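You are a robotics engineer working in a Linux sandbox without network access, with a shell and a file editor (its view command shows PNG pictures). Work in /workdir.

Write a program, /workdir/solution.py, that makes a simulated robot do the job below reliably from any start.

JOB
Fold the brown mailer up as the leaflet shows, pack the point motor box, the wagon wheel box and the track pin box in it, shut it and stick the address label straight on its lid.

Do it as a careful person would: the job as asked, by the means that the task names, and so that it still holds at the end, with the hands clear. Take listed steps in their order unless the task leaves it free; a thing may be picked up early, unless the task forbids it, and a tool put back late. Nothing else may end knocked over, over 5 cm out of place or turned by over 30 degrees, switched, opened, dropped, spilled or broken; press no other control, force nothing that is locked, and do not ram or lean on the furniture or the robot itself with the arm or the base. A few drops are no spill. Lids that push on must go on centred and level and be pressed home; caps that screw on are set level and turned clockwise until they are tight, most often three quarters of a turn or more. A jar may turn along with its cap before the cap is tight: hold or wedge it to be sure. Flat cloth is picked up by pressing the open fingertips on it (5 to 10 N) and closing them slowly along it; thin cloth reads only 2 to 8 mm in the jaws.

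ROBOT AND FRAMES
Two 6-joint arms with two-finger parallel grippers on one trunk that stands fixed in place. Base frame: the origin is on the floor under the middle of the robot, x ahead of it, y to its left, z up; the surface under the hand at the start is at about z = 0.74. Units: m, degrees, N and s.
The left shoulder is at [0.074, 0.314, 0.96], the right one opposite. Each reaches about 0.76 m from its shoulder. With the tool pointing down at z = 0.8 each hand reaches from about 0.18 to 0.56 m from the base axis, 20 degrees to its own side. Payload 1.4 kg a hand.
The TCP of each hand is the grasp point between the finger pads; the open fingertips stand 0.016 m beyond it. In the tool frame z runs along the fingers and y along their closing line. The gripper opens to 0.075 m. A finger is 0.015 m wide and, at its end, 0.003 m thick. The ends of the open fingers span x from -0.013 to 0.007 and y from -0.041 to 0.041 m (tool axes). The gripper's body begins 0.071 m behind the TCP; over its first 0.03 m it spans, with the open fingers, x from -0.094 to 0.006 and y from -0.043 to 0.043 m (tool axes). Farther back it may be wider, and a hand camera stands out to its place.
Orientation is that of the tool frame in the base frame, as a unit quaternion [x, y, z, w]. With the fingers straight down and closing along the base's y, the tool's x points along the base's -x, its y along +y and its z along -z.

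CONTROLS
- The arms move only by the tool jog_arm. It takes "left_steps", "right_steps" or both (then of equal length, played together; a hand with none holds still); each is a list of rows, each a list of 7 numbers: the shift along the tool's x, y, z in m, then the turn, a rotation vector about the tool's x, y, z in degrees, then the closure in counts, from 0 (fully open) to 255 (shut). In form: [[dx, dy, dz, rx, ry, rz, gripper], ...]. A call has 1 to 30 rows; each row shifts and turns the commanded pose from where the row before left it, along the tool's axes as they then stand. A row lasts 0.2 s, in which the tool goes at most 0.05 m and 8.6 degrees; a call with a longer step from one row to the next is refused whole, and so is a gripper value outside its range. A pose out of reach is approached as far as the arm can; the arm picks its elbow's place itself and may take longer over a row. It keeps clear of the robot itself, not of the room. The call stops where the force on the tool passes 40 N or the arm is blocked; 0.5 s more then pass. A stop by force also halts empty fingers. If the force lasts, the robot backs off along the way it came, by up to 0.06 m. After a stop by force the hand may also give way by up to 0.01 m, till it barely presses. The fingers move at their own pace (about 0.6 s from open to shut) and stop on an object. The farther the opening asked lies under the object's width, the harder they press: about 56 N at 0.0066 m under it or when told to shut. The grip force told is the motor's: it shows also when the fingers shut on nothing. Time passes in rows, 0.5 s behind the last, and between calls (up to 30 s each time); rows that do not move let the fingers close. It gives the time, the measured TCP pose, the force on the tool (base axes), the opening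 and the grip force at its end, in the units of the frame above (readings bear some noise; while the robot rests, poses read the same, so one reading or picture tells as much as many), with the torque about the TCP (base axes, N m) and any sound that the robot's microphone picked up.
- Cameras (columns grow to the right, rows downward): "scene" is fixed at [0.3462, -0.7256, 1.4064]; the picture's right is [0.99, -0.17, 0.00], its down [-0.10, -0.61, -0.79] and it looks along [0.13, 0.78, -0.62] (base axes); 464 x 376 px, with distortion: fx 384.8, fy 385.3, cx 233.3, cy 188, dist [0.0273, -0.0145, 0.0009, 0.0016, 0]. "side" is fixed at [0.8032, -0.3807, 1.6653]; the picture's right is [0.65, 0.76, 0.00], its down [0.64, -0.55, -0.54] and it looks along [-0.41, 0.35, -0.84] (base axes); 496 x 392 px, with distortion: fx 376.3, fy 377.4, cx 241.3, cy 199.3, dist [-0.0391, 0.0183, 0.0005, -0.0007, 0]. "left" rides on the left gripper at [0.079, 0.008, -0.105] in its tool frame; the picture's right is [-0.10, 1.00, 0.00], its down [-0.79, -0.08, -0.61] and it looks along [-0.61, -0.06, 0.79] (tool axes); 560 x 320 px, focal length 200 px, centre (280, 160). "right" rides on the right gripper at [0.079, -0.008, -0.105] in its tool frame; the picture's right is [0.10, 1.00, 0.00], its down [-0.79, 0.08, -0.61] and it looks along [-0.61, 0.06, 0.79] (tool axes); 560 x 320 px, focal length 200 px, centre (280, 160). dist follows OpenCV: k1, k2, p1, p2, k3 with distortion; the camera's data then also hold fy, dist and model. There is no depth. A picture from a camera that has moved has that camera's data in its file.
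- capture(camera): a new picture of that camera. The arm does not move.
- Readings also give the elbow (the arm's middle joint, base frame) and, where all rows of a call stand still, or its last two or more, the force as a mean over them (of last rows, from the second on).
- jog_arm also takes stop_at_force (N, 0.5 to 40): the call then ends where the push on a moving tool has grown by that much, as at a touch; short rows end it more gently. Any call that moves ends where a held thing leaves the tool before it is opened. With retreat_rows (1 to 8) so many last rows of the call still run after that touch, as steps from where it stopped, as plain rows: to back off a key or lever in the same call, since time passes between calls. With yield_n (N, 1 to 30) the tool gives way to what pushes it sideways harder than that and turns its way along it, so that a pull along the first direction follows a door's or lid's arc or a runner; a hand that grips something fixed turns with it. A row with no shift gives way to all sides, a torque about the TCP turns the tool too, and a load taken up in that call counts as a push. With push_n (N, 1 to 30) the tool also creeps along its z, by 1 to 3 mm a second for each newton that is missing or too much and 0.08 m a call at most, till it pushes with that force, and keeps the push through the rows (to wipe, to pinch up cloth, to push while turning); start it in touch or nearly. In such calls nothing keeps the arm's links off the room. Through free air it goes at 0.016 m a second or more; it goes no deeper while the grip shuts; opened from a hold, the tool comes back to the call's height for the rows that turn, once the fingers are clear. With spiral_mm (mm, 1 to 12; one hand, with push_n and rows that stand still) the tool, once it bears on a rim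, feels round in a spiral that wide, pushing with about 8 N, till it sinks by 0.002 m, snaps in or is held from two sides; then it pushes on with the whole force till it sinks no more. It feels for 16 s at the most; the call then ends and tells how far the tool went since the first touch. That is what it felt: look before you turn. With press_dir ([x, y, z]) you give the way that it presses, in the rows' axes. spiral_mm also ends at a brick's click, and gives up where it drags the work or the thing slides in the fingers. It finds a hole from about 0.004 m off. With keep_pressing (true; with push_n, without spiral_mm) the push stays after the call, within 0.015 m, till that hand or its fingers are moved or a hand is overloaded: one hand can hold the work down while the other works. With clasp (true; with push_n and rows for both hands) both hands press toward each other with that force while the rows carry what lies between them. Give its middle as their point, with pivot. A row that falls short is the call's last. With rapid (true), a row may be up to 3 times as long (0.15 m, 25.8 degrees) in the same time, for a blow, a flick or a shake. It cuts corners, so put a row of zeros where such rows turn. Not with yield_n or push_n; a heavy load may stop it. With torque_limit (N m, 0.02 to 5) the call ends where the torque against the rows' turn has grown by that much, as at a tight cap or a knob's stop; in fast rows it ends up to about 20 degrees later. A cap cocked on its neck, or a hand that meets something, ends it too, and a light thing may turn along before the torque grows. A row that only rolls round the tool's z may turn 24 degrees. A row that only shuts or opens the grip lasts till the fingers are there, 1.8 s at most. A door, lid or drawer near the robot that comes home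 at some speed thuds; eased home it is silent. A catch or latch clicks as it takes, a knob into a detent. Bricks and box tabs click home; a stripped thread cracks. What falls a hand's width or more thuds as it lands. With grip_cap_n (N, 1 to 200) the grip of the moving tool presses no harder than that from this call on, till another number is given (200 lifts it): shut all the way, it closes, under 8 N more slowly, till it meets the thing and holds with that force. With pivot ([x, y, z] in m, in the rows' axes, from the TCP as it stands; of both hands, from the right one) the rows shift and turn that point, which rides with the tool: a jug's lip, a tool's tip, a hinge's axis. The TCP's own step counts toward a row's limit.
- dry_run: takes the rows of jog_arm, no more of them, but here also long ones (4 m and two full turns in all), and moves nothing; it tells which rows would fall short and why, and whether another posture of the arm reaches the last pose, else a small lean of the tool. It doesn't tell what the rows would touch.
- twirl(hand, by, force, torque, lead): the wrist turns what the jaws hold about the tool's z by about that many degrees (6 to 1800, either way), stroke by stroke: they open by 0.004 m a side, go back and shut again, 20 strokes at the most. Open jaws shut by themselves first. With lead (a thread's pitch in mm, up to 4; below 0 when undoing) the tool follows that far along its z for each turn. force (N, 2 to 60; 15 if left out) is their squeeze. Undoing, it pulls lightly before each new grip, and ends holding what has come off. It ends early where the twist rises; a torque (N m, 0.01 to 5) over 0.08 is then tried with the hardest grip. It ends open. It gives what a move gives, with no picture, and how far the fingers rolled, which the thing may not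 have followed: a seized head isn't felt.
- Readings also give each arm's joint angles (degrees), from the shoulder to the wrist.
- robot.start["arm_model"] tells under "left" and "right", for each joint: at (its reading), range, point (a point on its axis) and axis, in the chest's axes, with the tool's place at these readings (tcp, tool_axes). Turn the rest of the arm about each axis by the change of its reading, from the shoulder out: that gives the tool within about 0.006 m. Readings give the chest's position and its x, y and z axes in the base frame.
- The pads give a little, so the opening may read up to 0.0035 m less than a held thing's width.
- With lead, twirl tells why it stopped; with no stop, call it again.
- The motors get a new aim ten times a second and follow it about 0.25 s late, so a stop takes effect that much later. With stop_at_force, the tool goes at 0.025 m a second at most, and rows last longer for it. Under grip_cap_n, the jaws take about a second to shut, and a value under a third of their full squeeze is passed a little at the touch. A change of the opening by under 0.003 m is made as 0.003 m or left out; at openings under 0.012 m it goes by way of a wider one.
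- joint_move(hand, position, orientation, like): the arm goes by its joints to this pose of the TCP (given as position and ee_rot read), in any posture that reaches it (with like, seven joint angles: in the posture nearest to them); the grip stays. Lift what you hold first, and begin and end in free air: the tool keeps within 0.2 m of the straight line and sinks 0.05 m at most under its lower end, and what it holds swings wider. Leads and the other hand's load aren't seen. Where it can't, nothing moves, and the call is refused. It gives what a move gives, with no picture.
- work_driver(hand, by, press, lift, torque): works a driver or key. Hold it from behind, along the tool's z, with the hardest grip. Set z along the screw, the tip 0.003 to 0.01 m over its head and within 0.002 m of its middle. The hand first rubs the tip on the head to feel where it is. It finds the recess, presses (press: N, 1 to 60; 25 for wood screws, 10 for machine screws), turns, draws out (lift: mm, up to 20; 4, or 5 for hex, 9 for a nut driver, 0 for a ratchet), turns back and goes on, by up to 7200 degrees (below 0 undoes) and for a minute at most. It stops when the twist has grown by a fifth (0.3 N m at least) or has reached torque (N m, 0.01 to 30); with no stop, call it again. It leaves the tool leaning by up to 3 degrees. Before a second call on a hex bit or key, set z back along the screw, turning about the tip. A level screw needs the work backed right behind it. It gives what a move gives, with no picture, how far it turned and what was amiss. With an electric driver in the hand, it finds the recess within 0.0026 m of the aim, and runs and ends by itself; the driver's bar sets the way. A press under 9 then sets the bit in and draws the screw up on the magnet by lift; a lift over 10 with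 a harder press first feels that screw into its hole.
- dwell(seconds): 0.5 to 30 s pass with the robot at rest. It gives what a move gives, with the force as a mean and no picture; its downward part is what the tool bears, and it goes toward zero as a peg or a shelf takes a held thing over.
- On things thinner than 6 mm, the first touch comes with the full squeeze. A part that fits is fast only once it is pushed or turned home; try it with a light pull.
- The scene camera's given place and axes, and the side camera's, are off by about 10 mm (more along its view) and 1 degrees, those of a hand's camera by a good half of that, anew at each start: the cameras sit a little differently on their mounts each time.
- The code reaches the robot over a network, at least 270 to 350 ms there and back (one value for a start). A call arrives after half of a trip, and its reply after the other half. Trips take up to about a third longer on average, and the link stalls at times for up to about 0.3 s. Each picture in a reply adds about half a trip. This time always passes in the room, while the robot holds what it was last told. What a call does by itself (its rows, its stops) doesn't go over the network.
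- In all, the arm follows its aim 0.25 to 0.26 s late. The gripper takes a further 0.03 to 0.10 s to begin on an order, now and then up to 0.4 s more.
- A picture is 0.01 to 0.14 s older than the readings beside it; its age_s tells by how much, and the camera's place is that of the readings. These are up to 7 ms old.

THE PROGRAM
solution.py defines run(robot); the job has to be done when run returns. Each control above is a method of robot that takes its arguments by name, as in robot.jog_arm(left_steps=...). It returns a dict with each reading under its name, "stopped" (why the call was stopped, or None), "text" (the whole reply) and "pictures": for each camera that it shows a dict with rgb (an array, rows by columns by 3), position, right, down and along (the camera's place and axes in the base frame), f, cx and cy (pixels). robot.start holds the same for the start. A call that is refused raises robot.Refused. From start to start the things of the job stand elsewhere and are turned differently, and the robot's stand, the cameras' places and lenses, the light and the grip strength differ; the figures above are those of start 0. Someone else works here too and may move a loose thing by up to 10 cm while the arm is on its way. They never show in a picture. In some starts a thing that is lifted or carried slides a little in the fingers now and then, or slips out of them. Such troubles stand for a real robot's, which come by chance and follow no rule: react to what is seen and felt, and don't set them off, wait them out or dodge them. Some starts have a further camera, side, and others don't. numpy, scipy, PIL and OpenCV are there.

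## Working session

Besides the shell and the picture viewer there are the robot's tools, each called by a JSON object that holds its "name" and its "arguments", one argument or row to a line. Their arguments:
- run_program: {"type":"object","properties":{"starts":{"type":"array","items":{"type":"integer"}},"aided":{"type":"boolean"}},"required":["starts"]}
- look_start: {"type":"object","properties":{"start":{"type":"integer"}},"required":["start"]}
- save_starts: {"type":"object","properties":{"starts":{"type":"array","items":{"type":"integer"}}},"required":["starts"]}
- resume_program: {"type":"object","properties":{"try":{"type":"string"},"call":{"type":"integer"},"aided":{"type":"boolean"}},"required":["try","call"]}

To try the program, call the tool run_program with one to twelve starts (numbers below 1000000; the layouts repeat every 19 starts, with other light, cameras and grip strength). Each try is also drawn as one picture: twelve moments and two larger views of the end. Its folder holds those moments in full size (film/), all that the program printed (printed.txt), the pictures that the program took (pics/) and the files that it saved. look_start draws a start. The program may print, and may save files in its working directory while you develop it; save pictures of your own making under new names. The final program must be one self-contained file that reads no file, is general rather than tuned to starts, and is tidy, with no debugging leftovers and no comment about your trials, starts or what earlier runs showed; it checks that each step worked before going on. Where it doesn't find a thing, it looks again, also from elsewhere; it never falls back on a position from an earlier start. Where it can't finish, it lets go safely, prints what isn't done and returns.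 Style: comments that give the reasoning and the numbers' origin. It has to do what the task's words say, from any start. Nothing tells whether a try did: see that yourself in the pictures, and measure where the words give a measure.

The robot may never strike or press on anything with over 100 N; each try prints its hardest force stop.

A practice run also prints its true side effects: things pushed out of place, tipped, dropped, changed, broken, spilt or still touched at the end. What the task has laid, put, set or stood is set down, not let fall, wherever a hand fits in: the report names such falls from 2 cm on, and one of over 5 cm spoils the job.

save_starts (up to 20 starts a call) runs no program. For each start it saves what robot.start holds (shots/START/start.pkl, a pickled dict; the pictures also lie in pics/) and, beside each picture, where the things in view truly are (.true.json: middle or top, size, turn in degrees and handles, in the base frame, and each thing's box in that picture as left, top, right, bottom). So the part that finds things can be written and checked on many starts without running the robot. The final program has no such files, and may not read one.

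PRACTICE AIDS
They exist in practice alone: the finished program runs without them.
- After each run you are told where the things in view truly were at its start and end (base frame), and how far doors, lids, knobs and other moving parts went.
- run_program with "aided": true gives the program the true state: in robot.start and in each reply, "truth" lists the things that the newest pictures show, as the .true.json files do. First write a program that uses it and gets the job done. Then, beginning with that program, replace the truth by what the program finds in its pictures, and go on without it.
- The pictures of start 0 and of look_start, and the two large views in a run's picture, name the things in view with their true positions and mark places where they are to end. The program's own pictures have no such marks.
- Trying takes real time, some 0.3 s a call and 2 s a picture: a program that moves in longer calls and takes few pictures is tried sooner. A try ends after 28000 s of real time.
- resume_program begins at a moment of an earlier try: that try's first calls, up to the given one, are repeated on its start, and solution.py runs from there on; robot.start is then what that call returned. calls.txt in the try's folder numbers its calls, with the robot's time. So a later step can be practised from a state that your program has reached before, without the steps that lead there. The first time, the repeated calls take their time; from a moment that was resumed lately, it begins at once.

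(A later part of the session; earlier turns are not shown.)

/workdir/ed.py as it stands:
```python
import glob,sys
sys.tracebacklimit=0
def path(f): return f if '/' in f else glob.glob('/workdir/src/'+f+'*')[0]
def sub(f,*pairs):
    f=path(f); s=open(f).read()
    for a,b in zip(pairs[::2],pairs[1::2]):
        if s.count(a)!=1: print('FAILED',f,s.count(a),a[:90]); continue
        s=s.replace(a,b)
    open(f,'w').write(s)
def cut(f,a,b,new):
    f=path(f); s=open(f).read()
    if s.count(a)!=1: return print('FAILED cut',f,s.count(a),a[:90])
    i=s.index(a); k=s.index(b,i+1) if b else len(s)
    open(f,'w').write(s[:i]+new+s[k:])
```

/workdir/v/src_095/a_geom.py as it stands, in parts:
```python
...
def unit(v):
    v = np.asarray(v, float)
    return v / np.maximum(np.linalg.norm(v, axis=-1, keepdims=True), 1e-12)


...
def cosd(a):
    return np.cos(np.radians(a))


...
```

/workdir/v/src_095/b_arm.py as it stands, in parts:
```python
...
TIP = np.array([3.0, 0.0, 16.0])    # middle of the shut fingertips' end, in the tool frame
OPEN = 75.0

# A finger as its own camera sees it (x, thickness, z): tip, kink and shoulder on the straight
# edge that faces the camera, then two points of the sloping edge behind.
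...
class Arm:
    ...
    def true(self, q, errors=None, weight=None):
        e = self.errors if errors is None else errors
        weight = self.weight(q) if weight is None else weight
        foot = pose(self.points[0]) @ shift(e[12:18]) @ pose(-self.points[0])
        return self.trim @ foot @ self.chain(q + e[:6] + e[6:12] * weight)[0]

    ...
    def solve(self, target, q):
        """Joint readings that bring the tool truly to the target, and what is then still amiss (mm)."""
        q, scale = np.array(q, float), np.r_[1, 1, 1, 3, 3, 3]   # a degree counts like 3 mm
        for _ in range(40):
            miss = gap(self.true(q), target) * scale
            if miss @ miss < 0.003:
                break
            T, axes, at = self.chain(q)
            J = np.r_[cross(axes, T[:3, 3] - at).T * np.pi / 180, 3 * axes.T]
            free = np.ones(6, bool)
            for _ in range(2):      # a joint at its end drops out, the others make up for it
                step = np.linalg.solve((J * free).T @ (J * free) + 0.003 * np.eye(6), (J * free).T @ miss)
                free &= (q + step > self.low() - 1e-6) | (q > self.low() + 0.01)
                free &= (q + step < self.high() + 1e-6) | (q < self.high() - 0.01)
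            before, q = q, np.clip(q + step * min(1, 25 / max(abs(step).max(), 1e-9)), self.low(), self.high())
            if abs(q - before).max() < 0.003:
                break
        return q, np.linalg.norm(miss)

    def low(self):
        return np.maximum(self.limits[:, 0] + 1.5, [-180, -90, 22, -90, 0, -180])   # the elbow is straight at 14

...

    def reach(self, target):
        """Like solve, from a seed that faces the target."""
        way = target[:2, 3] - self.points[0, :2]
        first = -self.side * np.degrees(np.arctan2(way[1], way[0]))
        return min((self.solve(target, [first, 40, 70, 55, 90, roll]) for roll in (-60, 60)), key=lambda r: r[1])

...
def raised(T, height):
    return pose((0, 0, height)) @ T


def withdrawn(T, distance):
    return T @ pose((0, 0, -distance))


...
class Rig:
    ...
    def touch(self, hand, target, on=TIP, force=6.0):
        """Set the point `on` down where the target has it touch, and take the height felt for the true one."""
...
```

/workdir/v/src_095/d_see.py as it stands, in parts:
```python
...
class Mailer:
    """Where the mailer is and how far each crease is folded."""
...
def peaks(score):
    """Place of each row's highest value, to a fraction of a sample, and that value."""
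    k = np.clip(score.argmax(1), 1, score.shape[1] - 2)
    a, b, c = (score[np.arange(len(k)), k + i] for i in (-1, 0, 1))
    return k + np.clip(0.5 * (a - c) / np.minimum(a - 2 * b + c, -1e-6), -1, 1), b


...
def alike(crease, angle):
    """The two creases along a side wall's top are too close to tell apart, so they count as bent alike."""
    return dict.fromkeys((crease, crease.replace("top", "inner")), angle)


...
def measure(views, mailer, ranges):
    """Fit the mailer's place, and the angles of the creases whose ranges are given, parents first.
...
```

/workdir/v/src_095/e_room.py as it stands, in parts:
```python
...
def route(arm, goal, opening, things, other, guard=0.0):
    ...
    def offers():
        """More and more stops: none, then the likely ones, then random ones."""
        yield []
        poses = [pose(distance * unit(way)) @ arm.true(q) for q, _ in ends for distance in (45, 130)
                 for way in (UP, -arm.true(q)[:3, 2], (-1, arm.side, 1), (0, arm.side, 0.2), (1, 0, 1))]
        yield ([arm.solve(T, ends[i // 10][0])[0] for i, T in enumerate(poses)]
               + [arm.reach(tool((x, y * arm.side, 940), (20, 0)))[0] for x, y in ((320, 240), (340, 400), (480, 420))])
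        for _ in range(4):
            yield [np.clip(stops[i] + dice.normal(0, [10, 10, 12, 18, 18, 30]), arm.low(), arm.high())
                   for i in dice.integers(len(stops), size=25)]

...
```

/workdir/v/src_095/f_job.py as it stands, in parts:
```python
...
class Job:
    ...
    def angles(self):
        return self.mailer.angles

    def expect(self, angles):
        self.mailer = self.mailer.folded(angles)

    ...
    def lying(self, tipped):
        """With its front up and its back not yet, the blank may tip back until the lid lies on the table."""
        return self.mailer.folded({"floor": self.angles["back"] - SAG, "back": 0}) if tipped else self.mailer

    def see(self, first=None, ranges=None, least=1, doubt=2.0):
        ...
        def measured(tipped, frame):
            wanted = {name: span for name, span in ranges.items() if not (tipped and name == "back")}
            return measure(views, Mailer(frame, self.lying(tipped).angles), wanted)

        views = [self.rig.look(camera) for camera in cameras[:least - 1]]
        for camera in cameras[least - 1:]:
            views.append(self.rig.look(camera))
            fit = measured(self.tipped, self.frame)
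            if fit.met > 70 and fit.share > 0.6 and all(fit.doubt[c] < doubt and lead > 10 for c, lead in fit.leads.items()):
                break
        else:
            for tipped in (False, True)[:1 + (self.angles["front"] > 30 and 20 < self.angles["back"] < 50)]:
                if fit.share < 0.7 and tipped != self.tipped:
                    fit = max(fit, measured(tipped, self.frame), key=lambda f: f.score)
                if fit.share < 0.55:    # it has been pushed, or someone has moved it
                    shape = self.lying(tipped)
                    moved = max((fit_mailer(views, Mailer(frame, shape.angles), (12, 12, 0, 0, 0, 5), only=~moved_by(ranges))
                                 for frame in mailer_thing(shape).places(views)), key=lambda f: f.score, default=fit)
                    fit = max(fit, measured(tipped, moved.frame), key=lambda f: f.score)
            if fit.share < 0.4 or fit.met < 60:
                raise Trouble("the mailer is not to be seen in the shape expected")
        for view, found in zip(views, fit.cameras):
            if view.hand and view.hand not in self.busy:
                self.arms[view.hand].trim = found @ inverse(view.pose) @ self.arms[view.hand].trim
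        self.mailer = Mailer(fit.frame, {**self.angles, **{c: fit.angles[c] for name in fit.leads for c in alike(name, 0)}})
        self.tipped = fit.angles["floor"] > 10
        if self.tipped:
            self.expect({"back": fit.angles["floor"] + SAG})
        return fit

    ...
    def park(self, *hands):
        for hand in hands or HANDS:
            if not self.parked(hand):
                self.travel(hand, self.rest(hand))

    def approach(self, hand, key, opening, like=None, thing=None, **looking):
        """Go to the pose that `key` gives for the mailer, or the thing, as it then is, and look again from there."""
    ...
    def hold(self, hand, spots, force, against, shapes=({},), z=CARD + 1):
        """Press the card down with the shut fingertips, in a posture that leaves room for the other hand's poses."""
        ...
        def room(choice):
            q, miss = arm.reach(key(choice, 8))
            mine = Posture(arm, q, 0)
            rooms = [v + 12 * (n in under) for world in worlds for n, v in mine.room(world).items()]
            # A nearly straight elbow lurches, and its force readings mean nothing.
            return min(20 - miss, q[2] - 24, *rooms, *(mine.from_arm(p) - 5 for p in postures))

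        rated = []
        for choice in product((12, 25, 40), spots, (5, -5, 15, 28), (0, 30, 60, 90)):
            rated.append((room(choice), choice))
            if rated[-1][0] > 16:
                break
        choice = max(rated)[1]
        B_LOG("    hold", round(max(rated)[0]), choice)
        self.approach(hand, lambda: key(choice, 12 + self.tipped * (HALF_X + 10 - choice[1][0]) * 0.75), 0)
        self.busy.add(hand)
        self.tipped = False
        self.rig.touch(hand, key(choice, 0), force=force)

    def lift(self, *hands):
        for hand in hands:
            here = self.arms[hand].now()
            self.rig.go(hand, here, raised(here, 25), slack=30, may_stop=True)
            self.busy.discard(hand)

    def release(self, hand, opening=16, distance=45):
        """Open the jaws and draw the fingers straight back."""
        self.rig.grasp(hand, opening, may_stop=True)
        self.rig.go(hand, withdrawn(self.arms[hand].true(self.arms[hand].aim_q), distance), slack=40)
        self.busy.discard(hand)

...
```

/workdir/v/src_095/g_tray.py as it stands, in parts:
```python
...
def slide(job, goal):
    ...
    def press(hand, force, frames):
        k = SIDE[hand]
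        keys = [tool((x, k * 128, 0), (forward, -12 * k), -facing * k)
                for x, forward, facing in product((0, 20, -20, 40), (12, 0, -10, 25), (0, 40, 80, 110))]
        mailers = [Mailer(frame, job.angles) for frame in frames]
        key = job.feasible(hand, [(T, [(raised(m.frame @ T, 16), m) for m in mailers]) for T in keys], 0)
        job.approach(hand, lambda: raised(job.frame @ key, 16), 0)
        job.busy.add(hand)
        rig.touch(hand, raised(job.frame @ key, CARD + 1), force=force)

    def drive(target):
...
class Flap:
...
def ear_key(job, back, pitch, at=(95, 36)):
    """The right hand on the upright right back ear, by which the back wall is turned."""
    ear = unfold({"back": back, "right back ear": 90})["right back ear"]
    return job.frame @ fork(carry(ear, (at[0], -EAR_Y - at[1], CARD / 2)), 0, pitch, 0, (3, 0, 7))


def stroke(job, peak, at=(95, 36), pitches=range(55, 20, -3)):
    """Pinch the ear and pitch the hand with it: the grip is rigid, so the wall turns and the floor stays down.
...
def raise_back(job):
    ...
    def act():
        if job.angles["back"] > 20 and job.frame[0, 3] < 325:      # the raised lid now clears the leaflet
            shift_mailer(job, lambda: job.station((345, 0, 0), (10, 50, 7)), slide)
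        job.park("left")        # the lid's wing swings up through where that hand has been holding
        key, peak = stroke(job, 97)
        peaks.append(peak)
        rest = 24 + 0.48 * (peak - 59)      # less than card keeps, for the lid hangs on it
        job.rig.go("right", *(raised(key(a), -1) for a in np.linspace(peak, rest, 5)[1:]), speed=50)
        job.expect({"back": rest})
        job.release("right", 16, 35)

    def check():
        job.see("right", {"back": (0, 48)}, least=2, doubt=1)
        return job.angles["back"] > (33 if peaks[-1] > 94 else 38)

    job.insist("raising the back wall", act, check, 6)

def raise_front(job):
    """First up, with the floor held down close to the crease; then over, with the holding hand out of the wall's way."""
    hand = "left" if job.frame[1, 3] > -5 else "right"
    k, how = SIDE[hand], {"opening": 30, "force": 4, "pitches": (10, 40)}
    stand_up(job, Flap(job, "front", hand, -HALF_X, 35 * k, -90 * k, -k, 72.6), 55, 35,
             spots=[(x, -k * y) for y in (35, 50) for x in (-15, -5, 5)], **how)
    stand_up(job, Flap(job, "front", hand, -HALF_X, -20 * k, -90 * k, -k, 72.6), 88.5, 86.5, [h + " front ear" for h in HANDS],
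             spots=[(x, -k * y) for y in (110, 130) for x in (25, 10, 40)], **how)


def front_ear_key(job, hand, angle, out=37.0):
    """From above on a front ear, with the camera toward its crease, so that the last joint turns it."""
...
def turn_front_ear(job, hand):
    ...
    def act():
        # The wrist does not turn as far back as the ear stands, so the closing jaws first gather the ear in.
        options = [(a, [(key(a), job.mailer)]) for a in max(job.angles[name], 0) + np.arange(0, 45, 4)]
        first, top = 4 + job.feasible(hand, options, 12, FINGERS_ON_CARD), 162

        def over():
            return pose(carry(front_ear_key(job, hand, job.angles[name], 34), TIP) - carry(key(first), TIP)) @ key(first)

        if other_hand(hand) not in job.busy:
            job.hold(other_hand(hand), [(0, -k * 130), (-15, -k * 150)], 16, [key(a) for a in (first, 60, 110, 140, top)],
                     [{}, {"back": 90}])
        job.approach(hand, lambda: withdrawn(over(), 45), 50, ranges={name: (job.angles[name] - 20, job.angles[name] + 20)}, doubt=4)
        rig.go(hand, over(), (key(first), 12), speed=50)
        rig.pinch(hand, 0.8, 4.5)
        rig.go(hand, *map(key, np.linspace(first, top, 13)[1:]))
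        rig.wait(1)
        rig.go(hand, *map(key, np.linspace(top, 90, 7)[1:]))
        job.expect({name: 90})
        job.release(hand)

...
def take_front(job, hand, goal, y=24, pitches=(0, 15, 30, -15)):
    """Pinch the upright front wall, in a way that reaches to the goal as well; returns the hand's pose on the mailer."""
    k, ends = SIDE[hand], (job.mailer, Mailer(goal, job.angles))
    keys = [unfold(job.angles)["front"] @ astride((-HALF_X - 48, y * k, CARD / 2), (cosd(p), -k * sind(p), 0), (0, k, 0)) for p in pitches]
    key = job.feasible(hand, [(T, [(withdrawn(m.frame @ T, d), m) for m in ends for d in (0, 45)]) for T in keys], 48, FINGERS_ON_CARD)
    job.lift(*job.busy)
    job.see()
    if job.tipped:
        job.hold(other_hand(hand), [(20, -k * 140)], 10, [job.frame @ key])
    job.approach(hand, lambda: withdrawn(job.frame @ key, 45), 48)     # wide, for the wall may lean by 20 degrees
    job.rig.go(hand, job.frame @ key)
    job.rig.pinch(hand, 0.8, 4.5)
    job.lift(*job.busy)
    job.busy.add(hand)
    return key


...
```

```bash
cd /workdir && cat h.py; ./lg 095_62 ears last 70 | cut -c1-230
```

```text
"""dev harness for the real program"""
import glob, pickle, time, os, sys, traceback, types, copyreg, json
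lib=types.ModuleType('lib'); sys.modules['lib']=lib
_src=os.path.join(os.getcwd(),'src') if os.path.isdir('src') else '/workdir/src'
for _f in sorted(glob.glob(_src+'/*.py')): exec(compile(open(_f).read(),_f,'exec'),lib.__dict__)
from lib import *
np.set_printoptions(precision=1,suppress=True,linewidth=200)
TN={'front wall':'front','back wall':'back','lid':'lid','tuck flap':'tuck','tuck':'tuck','lid tuck':'tuck'}
for _h in HANDS: TN.update({f'{_h} front ear':f'{_h} front ear',f'{_h} back ear':f'{_h} back ear',f'{_h} outer wall':f'{_h} outer',f'{_h} wall top':f'{_h} top',f'{_h} inner wall':f'{_h} inner',f'{_h} lid wing':f'{_h} wing'})
short=lambda n:''.join(w[0] for w in n.split()[:-1]).upper()+n.split()[-1]
def tight(r,lim=12): return ' '.join(f'{k}={v:.0f}' for k,v in sorted(r.items(),key=lambda x:x[1]) if v<lim).replace('fingers ','f:')
def _vstate(v):
    d={k:x for k,x in v.__dict__.items() if k not in('smooth','even','red','blue','light','dbg')}
    d['rgb']=cv2.imencode('.png',v.rgb)[1]; d['hidden']=cv2.imencode('.png',v.hidden)[1]; return d
def _vset(v,d):
    v.__dict__.update(d); v.rgb=cv2.imdecode(v.rgb,1); v.hidden=cv2.imdecode(v.hidden,0); v.smooth=cv2.GaussianBlur(v.rgb.astype(np.float32),(0,0),0.7); v.balance(v.grey)
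View.__getstate__=_vstate; View.__setstate__=_vset
def _tset(t,d):
    b,*r=other_things(); t.__dict__.update({x.name:x for x in b+r}[d['name']].__dict__); t.__dict__.update(d)
Thing.__getstate__=lambda t:{k:x for k,x in t.__dict__.items() if k not in('looks','likeness','template','rough','solid','region','yaws')}; Thing.__setstate__=_tset
Rig.__getstate__=lambda r:{k:x for k,x in r.__dict__.items() if k not in('robot',)}|{'reply':{k:x for k,x in r.reply.items() if k not in('pictures','truth')}}
class Rec:
    def __init__(s,robot,n=0):
        s.r=robot; s.start=robot.start; s.Refused=robot.Refused; s.f=open('log.txt','w'); s.n=n; s.T={}; s.vf=open('views.pkl','wb'); s.t0=time.time(); s.eat(robot.start)
    def eat(s,r):
        for t in r.get('truth',[]): s.T[t['name'].replace('brown mailer ','')]=dict(t,n=s.n)
    def __getattr__(s,n):
        if n.startswith('__'): raise AttributeError(n)
        def f(**k):
            r=getattr(s.r,n)(**k); s.n+=1
            if n=='capture': s.eat(r)
            if r.get('stopped'): s.p('   STOP',s.n,r['stopped'][:110])
            for key in r:
                if 'sound' in key or 'hear' in key or 'reach' in key: s.p('   NOTE',s.n,key[:30],str(r[key])[:80]); open('notes.txt','a').write(r['text']+'\n')
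            return r
        return f
    def p(s,*a): print(*[round(float(x),1) if isinstance(x,(float,np.floating)) else x for x in a],file=s.f,flush=True)
    def true_angles(s,since=-1): return {TN[n]:t['now'] for n,t in s.T.items() if 'now' in t and t['n']>since and n in TN}
    def true_frame(s,n='brown mailer',a=90):
        m=s.T.get(n); return m and level(m['centre'][0]*1000,m['centre'][1]*1000,m['yaw']+a,TABLE if n=='brown mailer' else m['centre'][2]*1000)
B=None
def log(*a): B.p(*a) if B else print(*a)
lib.log=log; lib.B_LOG=lambda *a: (B or 'grip' in a[0]) and a[1]<(10 if B else 6) and log(*a)
_look=Rig.look
def look(rig,c):
    v=_look(rig,c); v.grey=rig.greys[c]
    if B: v.n=B.n; pickle.dump(('view',B.n,v,B.T),B.vf); B.vf.flush()
    return v
Rig.look=look
_see=Job.see
def see(job,first=None,ranges=None,*a,**k):
    creases=ranges or {}
    if not B: return _see(job,first,creases,*a,**k)
    n=B.n; pickle.dump(('see',n,job.mailer,(first,creases,a,k)),B.vf); who=sys._getframe(1).f_code.co_name; F0=job.frame
    try: f=_see(job,first,creases,*a,**k)
    except Trouble: log(f'[{B.n}] {who} LOST',{short(c):round(x) for c,x in B.true_angles(n).items() if abs(x-job.angles[c])>5}); raise
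    A=B.true_angles(n); F=B.true_frame(); d=gap(F0,job.frame)[[0,1,5]]
    out=' '.join(f"{short(c)}={job.angles[c]:.0f}"+(f"/{A[c]:.0f}" if c in A else '') for c in CREASES if c in creases or c in A and abs(A[c]-job.angles[c])>5)
    if who in('approach','drive') and not creases and not out and abs(d).max()<(5 if who=='approach' else 12) and f.share>.65 and B.T['brown mailer']['tilt']<2: return f
    log(f'[{B.n}] {who} {B.n-n}v {f.share:.2f}/{f.met}','moved%s'%d if abs(d).max()>2.5 else '','e%s'%gap(F,job.frame)[[0,1,5]].round() if F is not None else '',('TILT%s'%B.T['brown mailer']['tilt'] if F is not None and B.T['brown mailer']['tilt']>1 else ''),out)
    return f
Job.see=see
def check(job,tag):
    pickle.dump((B.n,job,B.T),open(f'ck_{tag}.pkl','wb')); log('CHECK',tag,B.n,f'{time.time()-B.t0:.0f}s cpu{time.process_time():.0f}',job.frame[:2,3].round(),round(yaw_of(job.frame)))
lib.B_MARK=lambda job,tag:check(job,tag) if B else MARKS.append(f"{tag}({job.frame[0,3]:.0f},{job.frame[1,3]:.0f},{yaw_of(job.frame):.0f})")
MARKS=[]
def runner(robot,body,ck=None):
    global B,JOB
    B=Rec(robot)
    if ck: B.n,job,B.T=pickle.load(open(ck,'rb')); job.rig.robot=B; job.__dict__.update({'tipped':False,**job.__dict__}); job.rig.__dict__.setdefault('clicks',0); [a.__dict__.setdefault('bias',np.eye(4)) for a in job.arms.values()]; job.expect({})
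    else: job=Job(B)
    JOB=job
    try:
        for tag in body(job) or (): check(job,tag)
    except Exception: log(traceback.format_exc()[-700:])
    finally: job.__dict__.pop('see',0); pickle.dump((B.n,job,B.T),open('ck_last.pkl','wb'))
def records(d):
    f=open(d+'/views.pkl','rb')
    while True:
        try: yield pickle.load(f)
        except EOFError: return
def bright(v,k=1): return cv2.resize((255*(v.rgb/255.)**0.75).astype(np.uint8),None,fx=k,fy=k,interpolation=cv2.INTER_CUBIC)
def sheet(ims,cols=2,path='/workdir/v/a.png'):
    H,W=max(i.shape[0] for i in ims),max(i.shape[1] for i in ims); ims=[np.pad(i,((0,H-i.shape[0]),(0,W-i.shape[1]),(0,0))) for i in ims]
    while len(ims)%cols: ims.append(0*ims[0])
    cv2.imwrite(path,np.vstack([np.hstack(ims[i:i+cols]) for i in range(0,len(ims),cols)])[...,::-1])
def dbg(v,k=1):
    im=bright(v,k)
    if hasattr(v,'dbg'):
      for t,o,ok,uv,n in zip(*v.dbg): cv2.circle(im,tuple(int(c) for c in (uv+n*o*ok+.5)*k),1 if k>1 else 0,[(0,255,255),(0,255,0),(255,0,255)][t] if ok and abs(o)<1 else (255,0,0),-1)
    return im[::-1,::-1] if v.hand else im
def tframe(T,n='brown mailer',a=90):
    m=T[n]; return level(m['centre'][0]*1000,m['centre'][1]*1000,m['yaw']+a,TABLE if n=='brown mailer' else m['centre'][2]*1000)
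lib.print=lambda *a: log('  !!',*a)
SPY=set()
_play=Rig.play
def play(rig,paths,*a,**k):
    f=sys._getframe(1); g=f; who=[]
    while g and len(who)<2:
        if not g.f_code.co_filename.endswith('/h.py') and g.f_code.co_name not in('go','play'): who.append(g.f_code.co_qualname.split('.<')[0].split('.')[-1]+':%d'%g.f_lineno)
        g=g.f_back
    if B: B.who=(' '.join(who),list(paths),rig)
    r=_play(rig,paths,*a,**k)
    for h in paths:
        d=gap(rig.arms[h].command,rig.arms[h].read)
        if B and f.f_code.co_name=='travel' and np.linalg.norm(d[:3])>11: log('   LAG',B.n,h,d.round(),rig.arms[h].force.round(),rig.arms[h].q.round())
    while f.f_code.co_filename.endswith(('b_arm.py','h.py')):
        if f.f_code.co_name in('settle','bear'): return r
        f=f.f_back
    if B and f.f_code.co_qualname.split('.<')[0] in SPY:
        h=next(iter(paths)); arm=rig.arms[h]; n=B.n; rig.look(h); A=B.true_angles(n); ch={c:x for c,x in A.items() if abs(x-LAST.get(c,0))>1.5}; LAST.update(ch)
        log(f'     {n} L{f.f_lineno} {h[0]}',carry(inverse(JOB.frame)@arm.now(),TIP).round(),arm.force.round(),f'w{arm.opening:.0f} g{arm.squeeze:.0f}',' '.join(f'{short(c)}={x:.0f}' for c,x in ch.items()),slid())
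    return r
LAST={}; Rig.play=play
_note=Rig.note
def note(rig,reply):
    r=_note(rig,reply)
    if B and hasattr(B,'who'):
        a={h:dict(now=x.now(),read=x.read,q=x.q,force=x.force,w=x.opening,g=x.squeeze,before=x.command,bias=x.bias,trim=x.trim) for h,x in rig.arms.items()}
        with open('trace.pkl','ab') as f: pickle.dump((B.n,B.who[0],B.who[1],a,JOB.mailer and JOB.frame,reply.get('heard'),reply['stopped']),f)
    return r
Rig.note=note
def slid():
    F=B.true_frame(); d=gap(LAST.setdefault('F',F),F)[[0,1,5]]; t=B.T['brown mailer']['tilt']
    if abs(d).max()>1.5: LAST['F']=F; return f'slid{d.round()}'+(f' tilt{t}' if t>1 else '')
    return f'tilt{t}' if t>1 else ''
SPLIT={}
_go=Rig.go
def go(rig,h,*keys,**k):
    f=sys._getframe(1); n=SPLIT.get(f.f_code.co_name,99)
    for i in range(0,len(keys),n): r=_go(rig,h,*keys[i:i+n],**k)
    return r
Rig.go=go
_touch=Rig.touch
def touch(rig,h,*a,**k):
    e=_touch(rig,h,*a,**k)
    if abs(e)>5: log('   touch',h,e,rig.arms[h].force.round())
    return e
Rig.touch=touch
class DryRobot:
    class Refused(Exception): pass
def dry(s,body,d=None,lim=6):
    """kinematic dry run from a calibrated job"""
    job=pickle.load(open(d,'rb'))[1] if d else layout(s); rig=job.rig; rig.robot=DryRobot; rig.robot.start=pickle.load(open(f'/workdir/shots/{s%19}/start.pkl','rb')); worst={}
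    def fake(paths,*a,**k):
        f=sys._getframe(1)
        while f.f_code.co_filename.endswith(('b_arm.py','/h.py')): f=f.f_back
        for i in range(max(map(len,paths.values()))):
            for h,p in paths.items():
                a=rig.arms[h]; a.q,a.grip=p[min(i,len(p)-1)]; a.aim_q=a.q; a.opening=a.opening if a.load else a.grip; a.command=a.read=a.chain(a.q)[0]; a.force=np.zeros(3); a.squeeze=9
            if i%2==0:
              for h in paths:
                for n,v in job.room(h,rig.arms[h].q,rig.arms[h].grip).items():
                    if n!='fingers table' and n not in FINGERS_ON_CARD and v<lim and not(f.f_code.co_name in('take_box','put_box','peel_label') and n.startswith('fingers')) and not(f.f_code.co_name in('roll_side','seat_wall') and n.split()[-1] in('inner','top','outer')) and not(n in PANELS and h in job.busy and f.f_code.co_qualname.split('.')[0] in('raise_back','slide')): key=f.f_code.co_qualname.split('.<')[0]+':'+h[0]+':'+n; worst[key]=min(v,worst.get(key,99))
    def fsee(first=None,ranges=None,**k):
        creases=ranges or {}
        if sys._getframe(1).f_code.co_name=='drive': L=sys._getframe(1).f_locals; job.mailer=Mailer(between(job.frame,L['target'](),.3*L['share']/(1-.7*L['share'])),job.angles)
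        if sys._getframe(1).f_code.co_name=='nip': job.expect({c:8 for c in creases})
        if 'left front ear' in creases and 'right front ear' in creases and job.angles['front']>80: job.expect({'left front ear':-30,'right front ear':-30})
    rig.play=fake; rig.wait=rig.bear=lambda *a,**k:None; rig.touch=lambda h,T,*a,**k:rig.go(h,T); rig.pinch=lambda h,a,b,**k:rig.grasp(h,a+5 if a>20 else 0); job.see=fsee; job.spot=lambda *a,**k:None; lib.on_feeder=lambda j:sys._getframe(1).f_code.co_name=='act'; lib.label_on_lid=lambda j:j.frame; rig.look=lambda c:None; Thing.find=lambda *a,**k:False; out=MARKS; out.clear()
    try: body(job)
    except Exception as e: out.append(' '.join(traceback.format_exc().split())[-200:] if not isinstance(e,Defeat) else 'DEFEAT '+str(e))
    print(s,' '.join(out),'|',tight(worst,lim),flush=True); return job
def layout(s):
    import lay2; return lay2.make(s)

def pick(robot,cases):
    ck,body=min(cases,key=lambda c:abs((pickle.load(open(c[0],'rb'))[1].rig.reply['t'] if c[0] else 0)-robot.start['t'])); runner(robot,body,ck)
CHECK ears 203 368s cpu22 [339 -0] 1
 LAG 205 right [29 13 -4 4 -8 0] [-3 -2 -1] [25 69 37 74 83 21]
 NOTE 210 right hand out of reach, appro row 2 (row 2: joint 4 at its end (1 is at the shoulder); short by 0.02 m and 5.0
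 NOTE 211 right hand out of reach, appro row 1 (row 1: joint 4 at its end (1 is at the shoulder); short by 0.007 m and 3.
 NOTE 212 right hand out of reach, appro row 1 (row 1: joint 4 at its end (1 is at the shoulder); short by 0.017 m and 5.
 NOTE 214 right hand out of reach, appro row 1 (row 1: joint 4 at its end (1 is at the shoulder); short by 0.007 m and 0.
[223] check 4v 0.65/620 moved[-35.1 -17.4 -0.4] e[-6 2 0] TILT14 back=-0/14
 bias 9 right [25 8 -46 7 -15 -0] [-0 -1 -1]
 LAG 224 right [17 9 -8 2 -5 0] [-4 -1 -1] [24 66 47 77 81 20]
[228] approach 4v 0.54/484 e[-5 1 -0] TILT14 back=-1/14
 NOTE 230 right hand out of reach, appro row 1 (row 1: joint 4 at its end (1 is at the shoulder); short by 0.004 m and 1.
 NOTE 231 right hand out of reach, appro row 1 (row 1: joint 4 at its end (1 is at the shoulder); short by 0.02 m and 5.0
 NOTE 232 right hand out of reach, appro row 1 (row 1: joint 4 at its end (1 is at the shoulder); short by 0.016 m and 5.
 NOTE 238 right hand out of reach, appro row 15 (row 15: the arm would meet the robot's body; short by 0.005 m and 3.0 de
[243] check 2v 0.62/275 moved[16.7 3.1 -0.4] e[-14 2 1] TILT25 back=-1/25
 bias 9 right [36 13 -39 4 -3 0] [-1 -1 -1]
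 LAG 244 right [25 8 -3 2 -7 -0] [-4 -2 -0] [23 67 43 76 83 20]
[248] approach 4v 0.41/380 moved[5.7 1.8 -0.8] e[-8 3 -0] TILT25 back=-1/25
 NOTE 250 right hand out of reach, appro row 2 (row 2: joint 4 at its end (1 is at the shoulder); short by 0.017 m and 4.
 NOTE 251 right hand out of reach, appro row 1 (row 1: joint 4 at its end (1 is at the shoulder); short by 0.021 m and 6.
 NOTE 252 right hand out of reach, appro row 1 (row 1: joint 4 at its end (1 is at the shoulder); short by 0.017 m and 5.
[263] check 2v 0.64/226 moved[-23.6 -11.6 -2.7] e[3 4 -2] back=26/22
 bias 9 right [28 11 -39 6 -14 -0] [1 0 -0]
[319] check 1v 0.78/192 e[-3 2 -0] 
[344] check 1v 0.79/182 e[-3 1 -1] 
 LAG 346 right [20 11 -3 3 -6 0] [-3 -0 -0] [26 65 41 76 83 22]
[350] approach LOST {}
 !! raising the back wall: the mailer is not to be seen in the shape expected
 bias 9 right [45 23 -4 5 -11 -0] [-1 -0 -2]
 NOTE 353 right hand out of reach, appro row 3 (row 3: joint 4 at its end (1 is at the shoulder); short by 0.023 m and 2.
 bias 9 right [274 337 -67 9 12 -39] [0 -0 -2]
 NOTE 354 right hand out of reach, appro row 2 (row 2: joint 4 at its end (1 is at the shoulder); short by 0.022 m and 2.
[356] check 2v 0.67/256 moved[0.9 4.2 0.2] e[-7 6 -0] TILT23 back=0/23
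 bias 9 right [258 262 -45 5 13 -35] [1 1 -1]
 LAG 357 right [-46 -1 7 1 6 1] [1 -0 -0] [27 61 52 78 81 22]
[361] approach 4v 0.51/462 e[-7 7 -0] TILT23 back=-0/23
 NOTE 366 right hand out of reach, appro row 1 (row 1: joint 4 at its end (1 is at the shoulder); short by 0.008 m and 3.
 NOTE 367 right hand out of reach, appro row 1 (row 1: joint 4 at its end (1 is at the shoulder); short by 0.009 m and 3.
[376] check 4v 0.64/613 moved[-57.5 -21.5 -1.3] e[-7 2 0] TILT21 back=-0/21
 bias 9 right [-51 -5 5 1 6 0] [-0 -0 -2]
[381] approach 4v 0.55/489 e[-5 3 0] TILT21 back=-1/21
 NOTE 385 right hand out of reach, appro row 1 (row 1: joint 4 at its end (1 is at the shoulder); short by 0.008 m and 2.
[396] check 2v 0.64/259 moved[-10.3 2.5 -1 ] e[-10 4 -1] TILT24 back=-0/24
lib.Defeat: raising the back wall
```

```bash
cd /workdir && cat > e1.py <<'EOF'
from ed import *
sub('b_arm',
'''        q, scale = np.array(q, float), np.r_[1, 1, 1, 3, 3, 3]   # a degree counts like 3 mm
''','''        q, scale = np.array(q, float), np.r_[1, 1, 1, 3, 3, 3]   # a degree counts like 3 mm
        low, high = self.ranges(target)
''',
'''                free &= (q + step > self.low() - 1e-6) | (q > self.low() + 0.01)
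                free &= (q + step < self.high() + 1e-6) | (q < self.high() - 0.01)
            before, q = q, np.clip(q + step * min(1, 25 / max(abs(step).max(), 1e-9)), self.low(), self.high())
''','''                free &= ((q + step > low - 1e-6) | (q > low + 0.01)) & ((q + step < high + 1e-6) | (q < high - 0.01))
            before, q = q, np.clip(q + step * min(1, 25 / max(abs(step).max(), 1e-9)), low, high)
''')
cut('b_arm','    def low(self):','    def reach(self','''    def overreach(self, target):
        """By so many mm the arm is stretched farther toward this pose than its readings say."""
        return self.errors[12:14] @ unit(target[:2, 3] - self.points[0, :2])

    def ranges(self, target):
        """Lowest and highest joint readings. The elbow keeps 3 mm of reach in hand; the wrist needs a command beyond its reading."""
        elbow = STRAIGHT + 2 * np.degrees(np.arccos(1 - max(3 + self.overreach(target), 1.3) / STRETCH))
        return np.maximum(self.limits[:, 0] + 1.5, [-180, -90, elbow, -90, 0, -180]), self.limits[:, 1] - (1.5, 1.5, 1.5, 5, 1.5, 1.5)

''')
sub('b_arm','''OPEN = 75.0
''','''OPEN = 75.0
STRAIGHT, STRETCH = 14.0, 516.0     # the elbow's reading when upper arm and forearm are in line, and their length then
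''')
sub('e_room','arm.low(), arm.high())','*arm.ranges(arm.true(goal)))')
sub('f_job',
'''            # A nearly straight elbow lurches, and its force readings mean nothing.
            return min(20 - miss, q[2] - 24, *rooms,''','''            # A nearly straight elbow lurches, and its force readings mean nothing.
            spare = STRETCH * (1 - cosd((q[2] - STRAIGHT) / 2)) - max(arm.overreach(mine.tool), -3)
            return min(20 - miss, spare + 4, *rooms,''',
'''key(choice, 12 + self.tipped * (HALF_X + 10 - choice[1][0]) * 0.75), 0)
        self.busy.add(hand)
        self.tipped = False
        self.rig.touch(hand, key(choice, 0), force=force)
''','''key(choice, 12 + self.tilt(choice[1][0])), 0)
        self.press(hand, key(choice, 0), force)

    def tilt(self, x):
        """How far above the table the floor may stand at this x; a tipped blank leans by up to 37 degrees."""
        return self.tipped * (HALF_X + 10 - x) * 0.75

    def press(self, hand, target, force):
        self.busy.add(hand)
        self.tipped = False
        self.rig.touch(hand, target, force=force)
''',
'''        """With its front up and its back not yet, the blank may tip back until the lid lies on the table."""
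''','''        """While its back wall is half up, the blank may tip back until the lid lies on the table."""
''',
'''            wanted = {name: span for name, span in ranges.items() if not (tipped and name == "back")}
            return measure(views, Mailer(frame, self.lying(tipped).angles), wanted)
''','''            wanted = {"floor" if tipped and name == "back" else name: span for name, span in ranges.items()}
            return measure(views, Mailer(frame, self.lying(tipped).angles), wanted)

        def lid_down():
            return fit.angles["back"] < 8 < self.angles["back"] - 7 and fit.angles["floor"] < 10
''',
'''            if fit.met > 70 and fit.share > 0.6 and all(fit.doubt[c] < doubt and lead > 10 for c, lead in fit.leads.items()):
''','''            if fit.met > 70 and fit.share > 0.6 and not lid_down() and all(fit.doubt[c] < doubt and n > 10 for c, n in fit.leads.items()):
''',
'''            for tipped in (False, True)[:1 + (self.angles["front"] > 30 and 20 < self.angles["back"] < 50)]:
                if fit.share < 0.7 and tipped != self.tipped:
''','''            for tipped in (False, True)[:1 + (15 < self.angles["back"] < 50)]:
                if (fit.share < 0.7 or lid_down()) and tipped != self.tipped:
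''',
'''{**self.angles, **{c: fit.angles[c] for name in fit.leads for c in alike(name, 0)}})
''','''{**self.angles, **{c: fit.angles[c] for name in fit.leads for c in alike(name, 0)}, "floor": 0})
''')
sub('g_tray',
'''        job.approach(hand, lambda: raised(job.frame @ key, 16), 0)
        job.busy.add(hand)
        rig.touch(hand, raised(job.frame @ key, CARD + 1), force=force)
''','''        job.approach(hand, lambda: raised(job.frame @ key, 16 + job.tilt(key[0, 3])), 0)
        job.press(hand, raised(job.frame @ key, CARD + 1), force)
''',
'''        job.park("left")        # the lid's wing swings up through where that hand has been holding
        key, peak = stroke(job, 97)
''','''        if job.tipped:
            job.hold("left", [(-30, 125), (-30, 60), (0, 140)], 10, [ear_key(job, a, a - 40) for a in (30, 60, 90)], [{}, {"back": 97}])
        else:
            job.park("left")    # the lid's wing swings up through where that hand has been holding
        key, peak = stroke(job, 97)
''',
'''        job.release("right", 16, 35)

    def check():
        job.see("right", {"back": (0, 48)}, least=2, doubt=1)
        return job.angles["back"] > (33 if peaks[-1] > 94 else 38)
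''','''        job.release("right", 16, 35)
        job.lift(*job.busy)

    def check():
        job.see("right", {"back": (0, 48)}, least=2, doubt=1)
        return job.angles["back"] > (33 if peaks[-1] > 94 else 38)
''',
'''             spots=[(x, -k * y) for y in (110, 130) for x in (25, 10, 40)], **how)
''','''             spots=[(x, -k * y) for y in (110, 130) for x in (25, 10, 40)], **how)
    # Both ears have dragged over the table and lean out alike; one that is badly seen passes for straight.
    job.expect(dict.fromkeys(ears, min(job.angles[name] for name in ears)))
''',
'''88.5, 86.5, [h + " front ear" for h in HANDS],
''','''88.5, 86.5, ears,
''',
'''    k, how = SIDE[hand], {"opening": 30, "force": 4, "pitches": (10, 40)}
''','''    k, how, ears = SIDE[hand], {"opening": 30, "force": 4, "pitches": (10, 40)}, [h + " front ear" for h in HANDS]
''',
'''        job.approach(hand, lambda: withdrawn(over(), 45), 50, ranges={name: (job.angles[name] - 20, job.angles[name] + 20)}, doubt=4)
''','''        span = (-50 if job.angles[name] < 30 else job.angles[name] - 20, job.angles[name] + 20)
        job.approach(hand, lambda: withdrawn(over(), 45), 50, ranges={name: span}, doubt=4)
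''')
EOF
python3 e1.py; grep -n "\.low()\|\.high()" src/*.py *.py | head; for s in 57 58 59 60 61 64 65 67 72 73 74; do grep -h "Lfront\|LFear" runs/095_start$s/log.txt | head -3 | cut -c1-150; done
```

```text
e1.py:7:'''                free &= (q + step > self.low() - 1e-6) | (q > self.low() + 0.01)
e1.py:8:                free &= (q + step < self.high() + 1e-6) | (q < self.high() - 0.01)
e1.py:9:            before, q = q, np.clip(q + step * min(1, 25 / max(abs(step).max(), 1e-9)), self.low(), self.high())
e1.py:27:sub('e_room','arm.low(), arm.high())','*arm.ranges(arm.true(goal)))')
t40.py:10:a=job.arms['right']; print(a.q.round(), a.low(), a.high())
[345] fold 2v 0.74/261 moved[ 1.2 -2.6 -0.5] e[0. 1. 0.]  front=150/144 LFear=0/-13 RFear=0/-13
[355] check 4v 0.80/602  e[1. 0. 0.]  front=86/87 LFear=0/-20 RFear=-19/-20
[364] approach 1v 0.89/158  e[1. 0. 0.]  LFear=0/-20
[400] fold 2v 0.80/354 moved[ 4.  -1.2 -0.7] e[ 1. -7.  1.]  front=150/142 LFear=0/-10 RFear=0/-10
[410] check 4v 0.83/623  e[ 2. -7.  1.]  front=85/86 LFear=0/-12 RFear=-12/-12
[436] check 4v 0.83/631  e[ 1. -7.  1.]  front=91/91 LFear=0 RFear=-27/-28
[374] fold 2v 0.75/279 moved[ 7.5 -4.1  3.2] e[ 3. -3. -1.]  front=150/143 LFear=0/-13 RFear=0/-12
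[384] check 4v 0.81/761  e[ 3. -4. -0.]  front=86/87 LFear=-16/-17 RFear=-14/-17
[406] fold 2v 0.72/262  e[ 4. -3. -1.]  front=154/148 LFear=-16/-27 RFear=-14/-27
[388] fold 1v 0.75/116  e[-0.  2.  0.]  front=150/142 LFear=0/-8 RFear=0/-9
[398] check 4v 0.89/757  e[ 1.  1. -0.]  front=85/86 LFear=0/-15 RFear=-13/-15
[430] check 4v 0.90/762  e[ 1.  1. -0.]  front=90/91 LFear=0/-29 RFear=-28/-29
[389] fold 3v 0.71/455 moved[ 2.5 -2.7 -1.2] e[-1.  0.  0.]  front=150/144 back=39/29 LFear=0/-14 RFear=0/-14
[399] check 4v 0.73/604  e[-9.  1.  0.] TILT32 front=90/88 LFear=-20/-18 RFear=-20/-18
[436] approach 2v 0.87/267  e[ 0.  1. -0.]  LFear=-18/-18
[315] fold 1v 0.72/116  e[ 1. -2.  1.]  front=150/142 LFear=0/-9 RFear=0/-9
[325] check 4v 0.86/745  e[ 2. -1.  0.]  front=85/86 LFear=-10/-13 RFear=-12/-13
[345] fold 2v 0.68/221  e[ 2. -2.  0.]  front=155/147 LFear=-10/-25 RFear=-12/-25
[386] check 3v 0.92/936  e[-0. -4.  0.]  front=49 LFear=-0/0 RFear=-1/0
[405] fold 1v 0.80/127  e[-2. -2. -0.]  front=150/142 LFear=-0/-10 RFear=-1/-10
[415] check 4v 0.88/724  e[-0. -3. -1.]  front=86/87 LFear=-0/-19 RFear=-18/-19
[359] fold 1v 0.61/106  e[-1. -2.  1.]  front=150/141 LFear=0/-8 RFear=0/-8
[369] check 4v 0.88/857  e[ 1. -1.  0.]  front=84/86 LFear=-1/-13 RFear=-11/-13
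[381] approach 1v 0.78/147  e[ 1. -1. -0.]  LFear=-1/-13
[354] fold 1v 0.64/120  e[-0. -0.  0.]  front=150/141 LFear=0/-8 RFear=0/-9
[364] check 4v 0.85/783  e[ 2.  0. -0.]  front=85/86 LFear=-13/-13 RFear=-12/-13
[383] fold 2v 0.76/310  e[ 3. -0. -0.]  front=155/148 LFear=-13/-25 RFear=-12/-25
[403] fold 1v 0.79/139  e[-0. -2. -0.]  front=150/142 LFear=0/-9 RFear=0/-10
[412] check 3v 0.84/666 moved[ 2.6  0.2 -0.5] e[ 1. -2. -1.]  front=86/87 LFear=-21/-20 RFear=-19/-20
[433] fold 1v 0.77/128  e[-0. -4. -0.]  LFear=-21/-29 RFear=-19/-29
[437] fold 2v 0.80/346 moved[ 0.1 -2.6  0.4] e[ 0. -3.  0.]  front=150/144 LFear=0/-14 RFear=0/-14
[446] check 3v 0.84/730  e[ 1. -3.  0.]  front=87/88 LFear=-20/-21 RFear=-22/-21
[481] approach 1v 0.85/127  e[ 3. -2.  1.]  LFear=-22/-21
```

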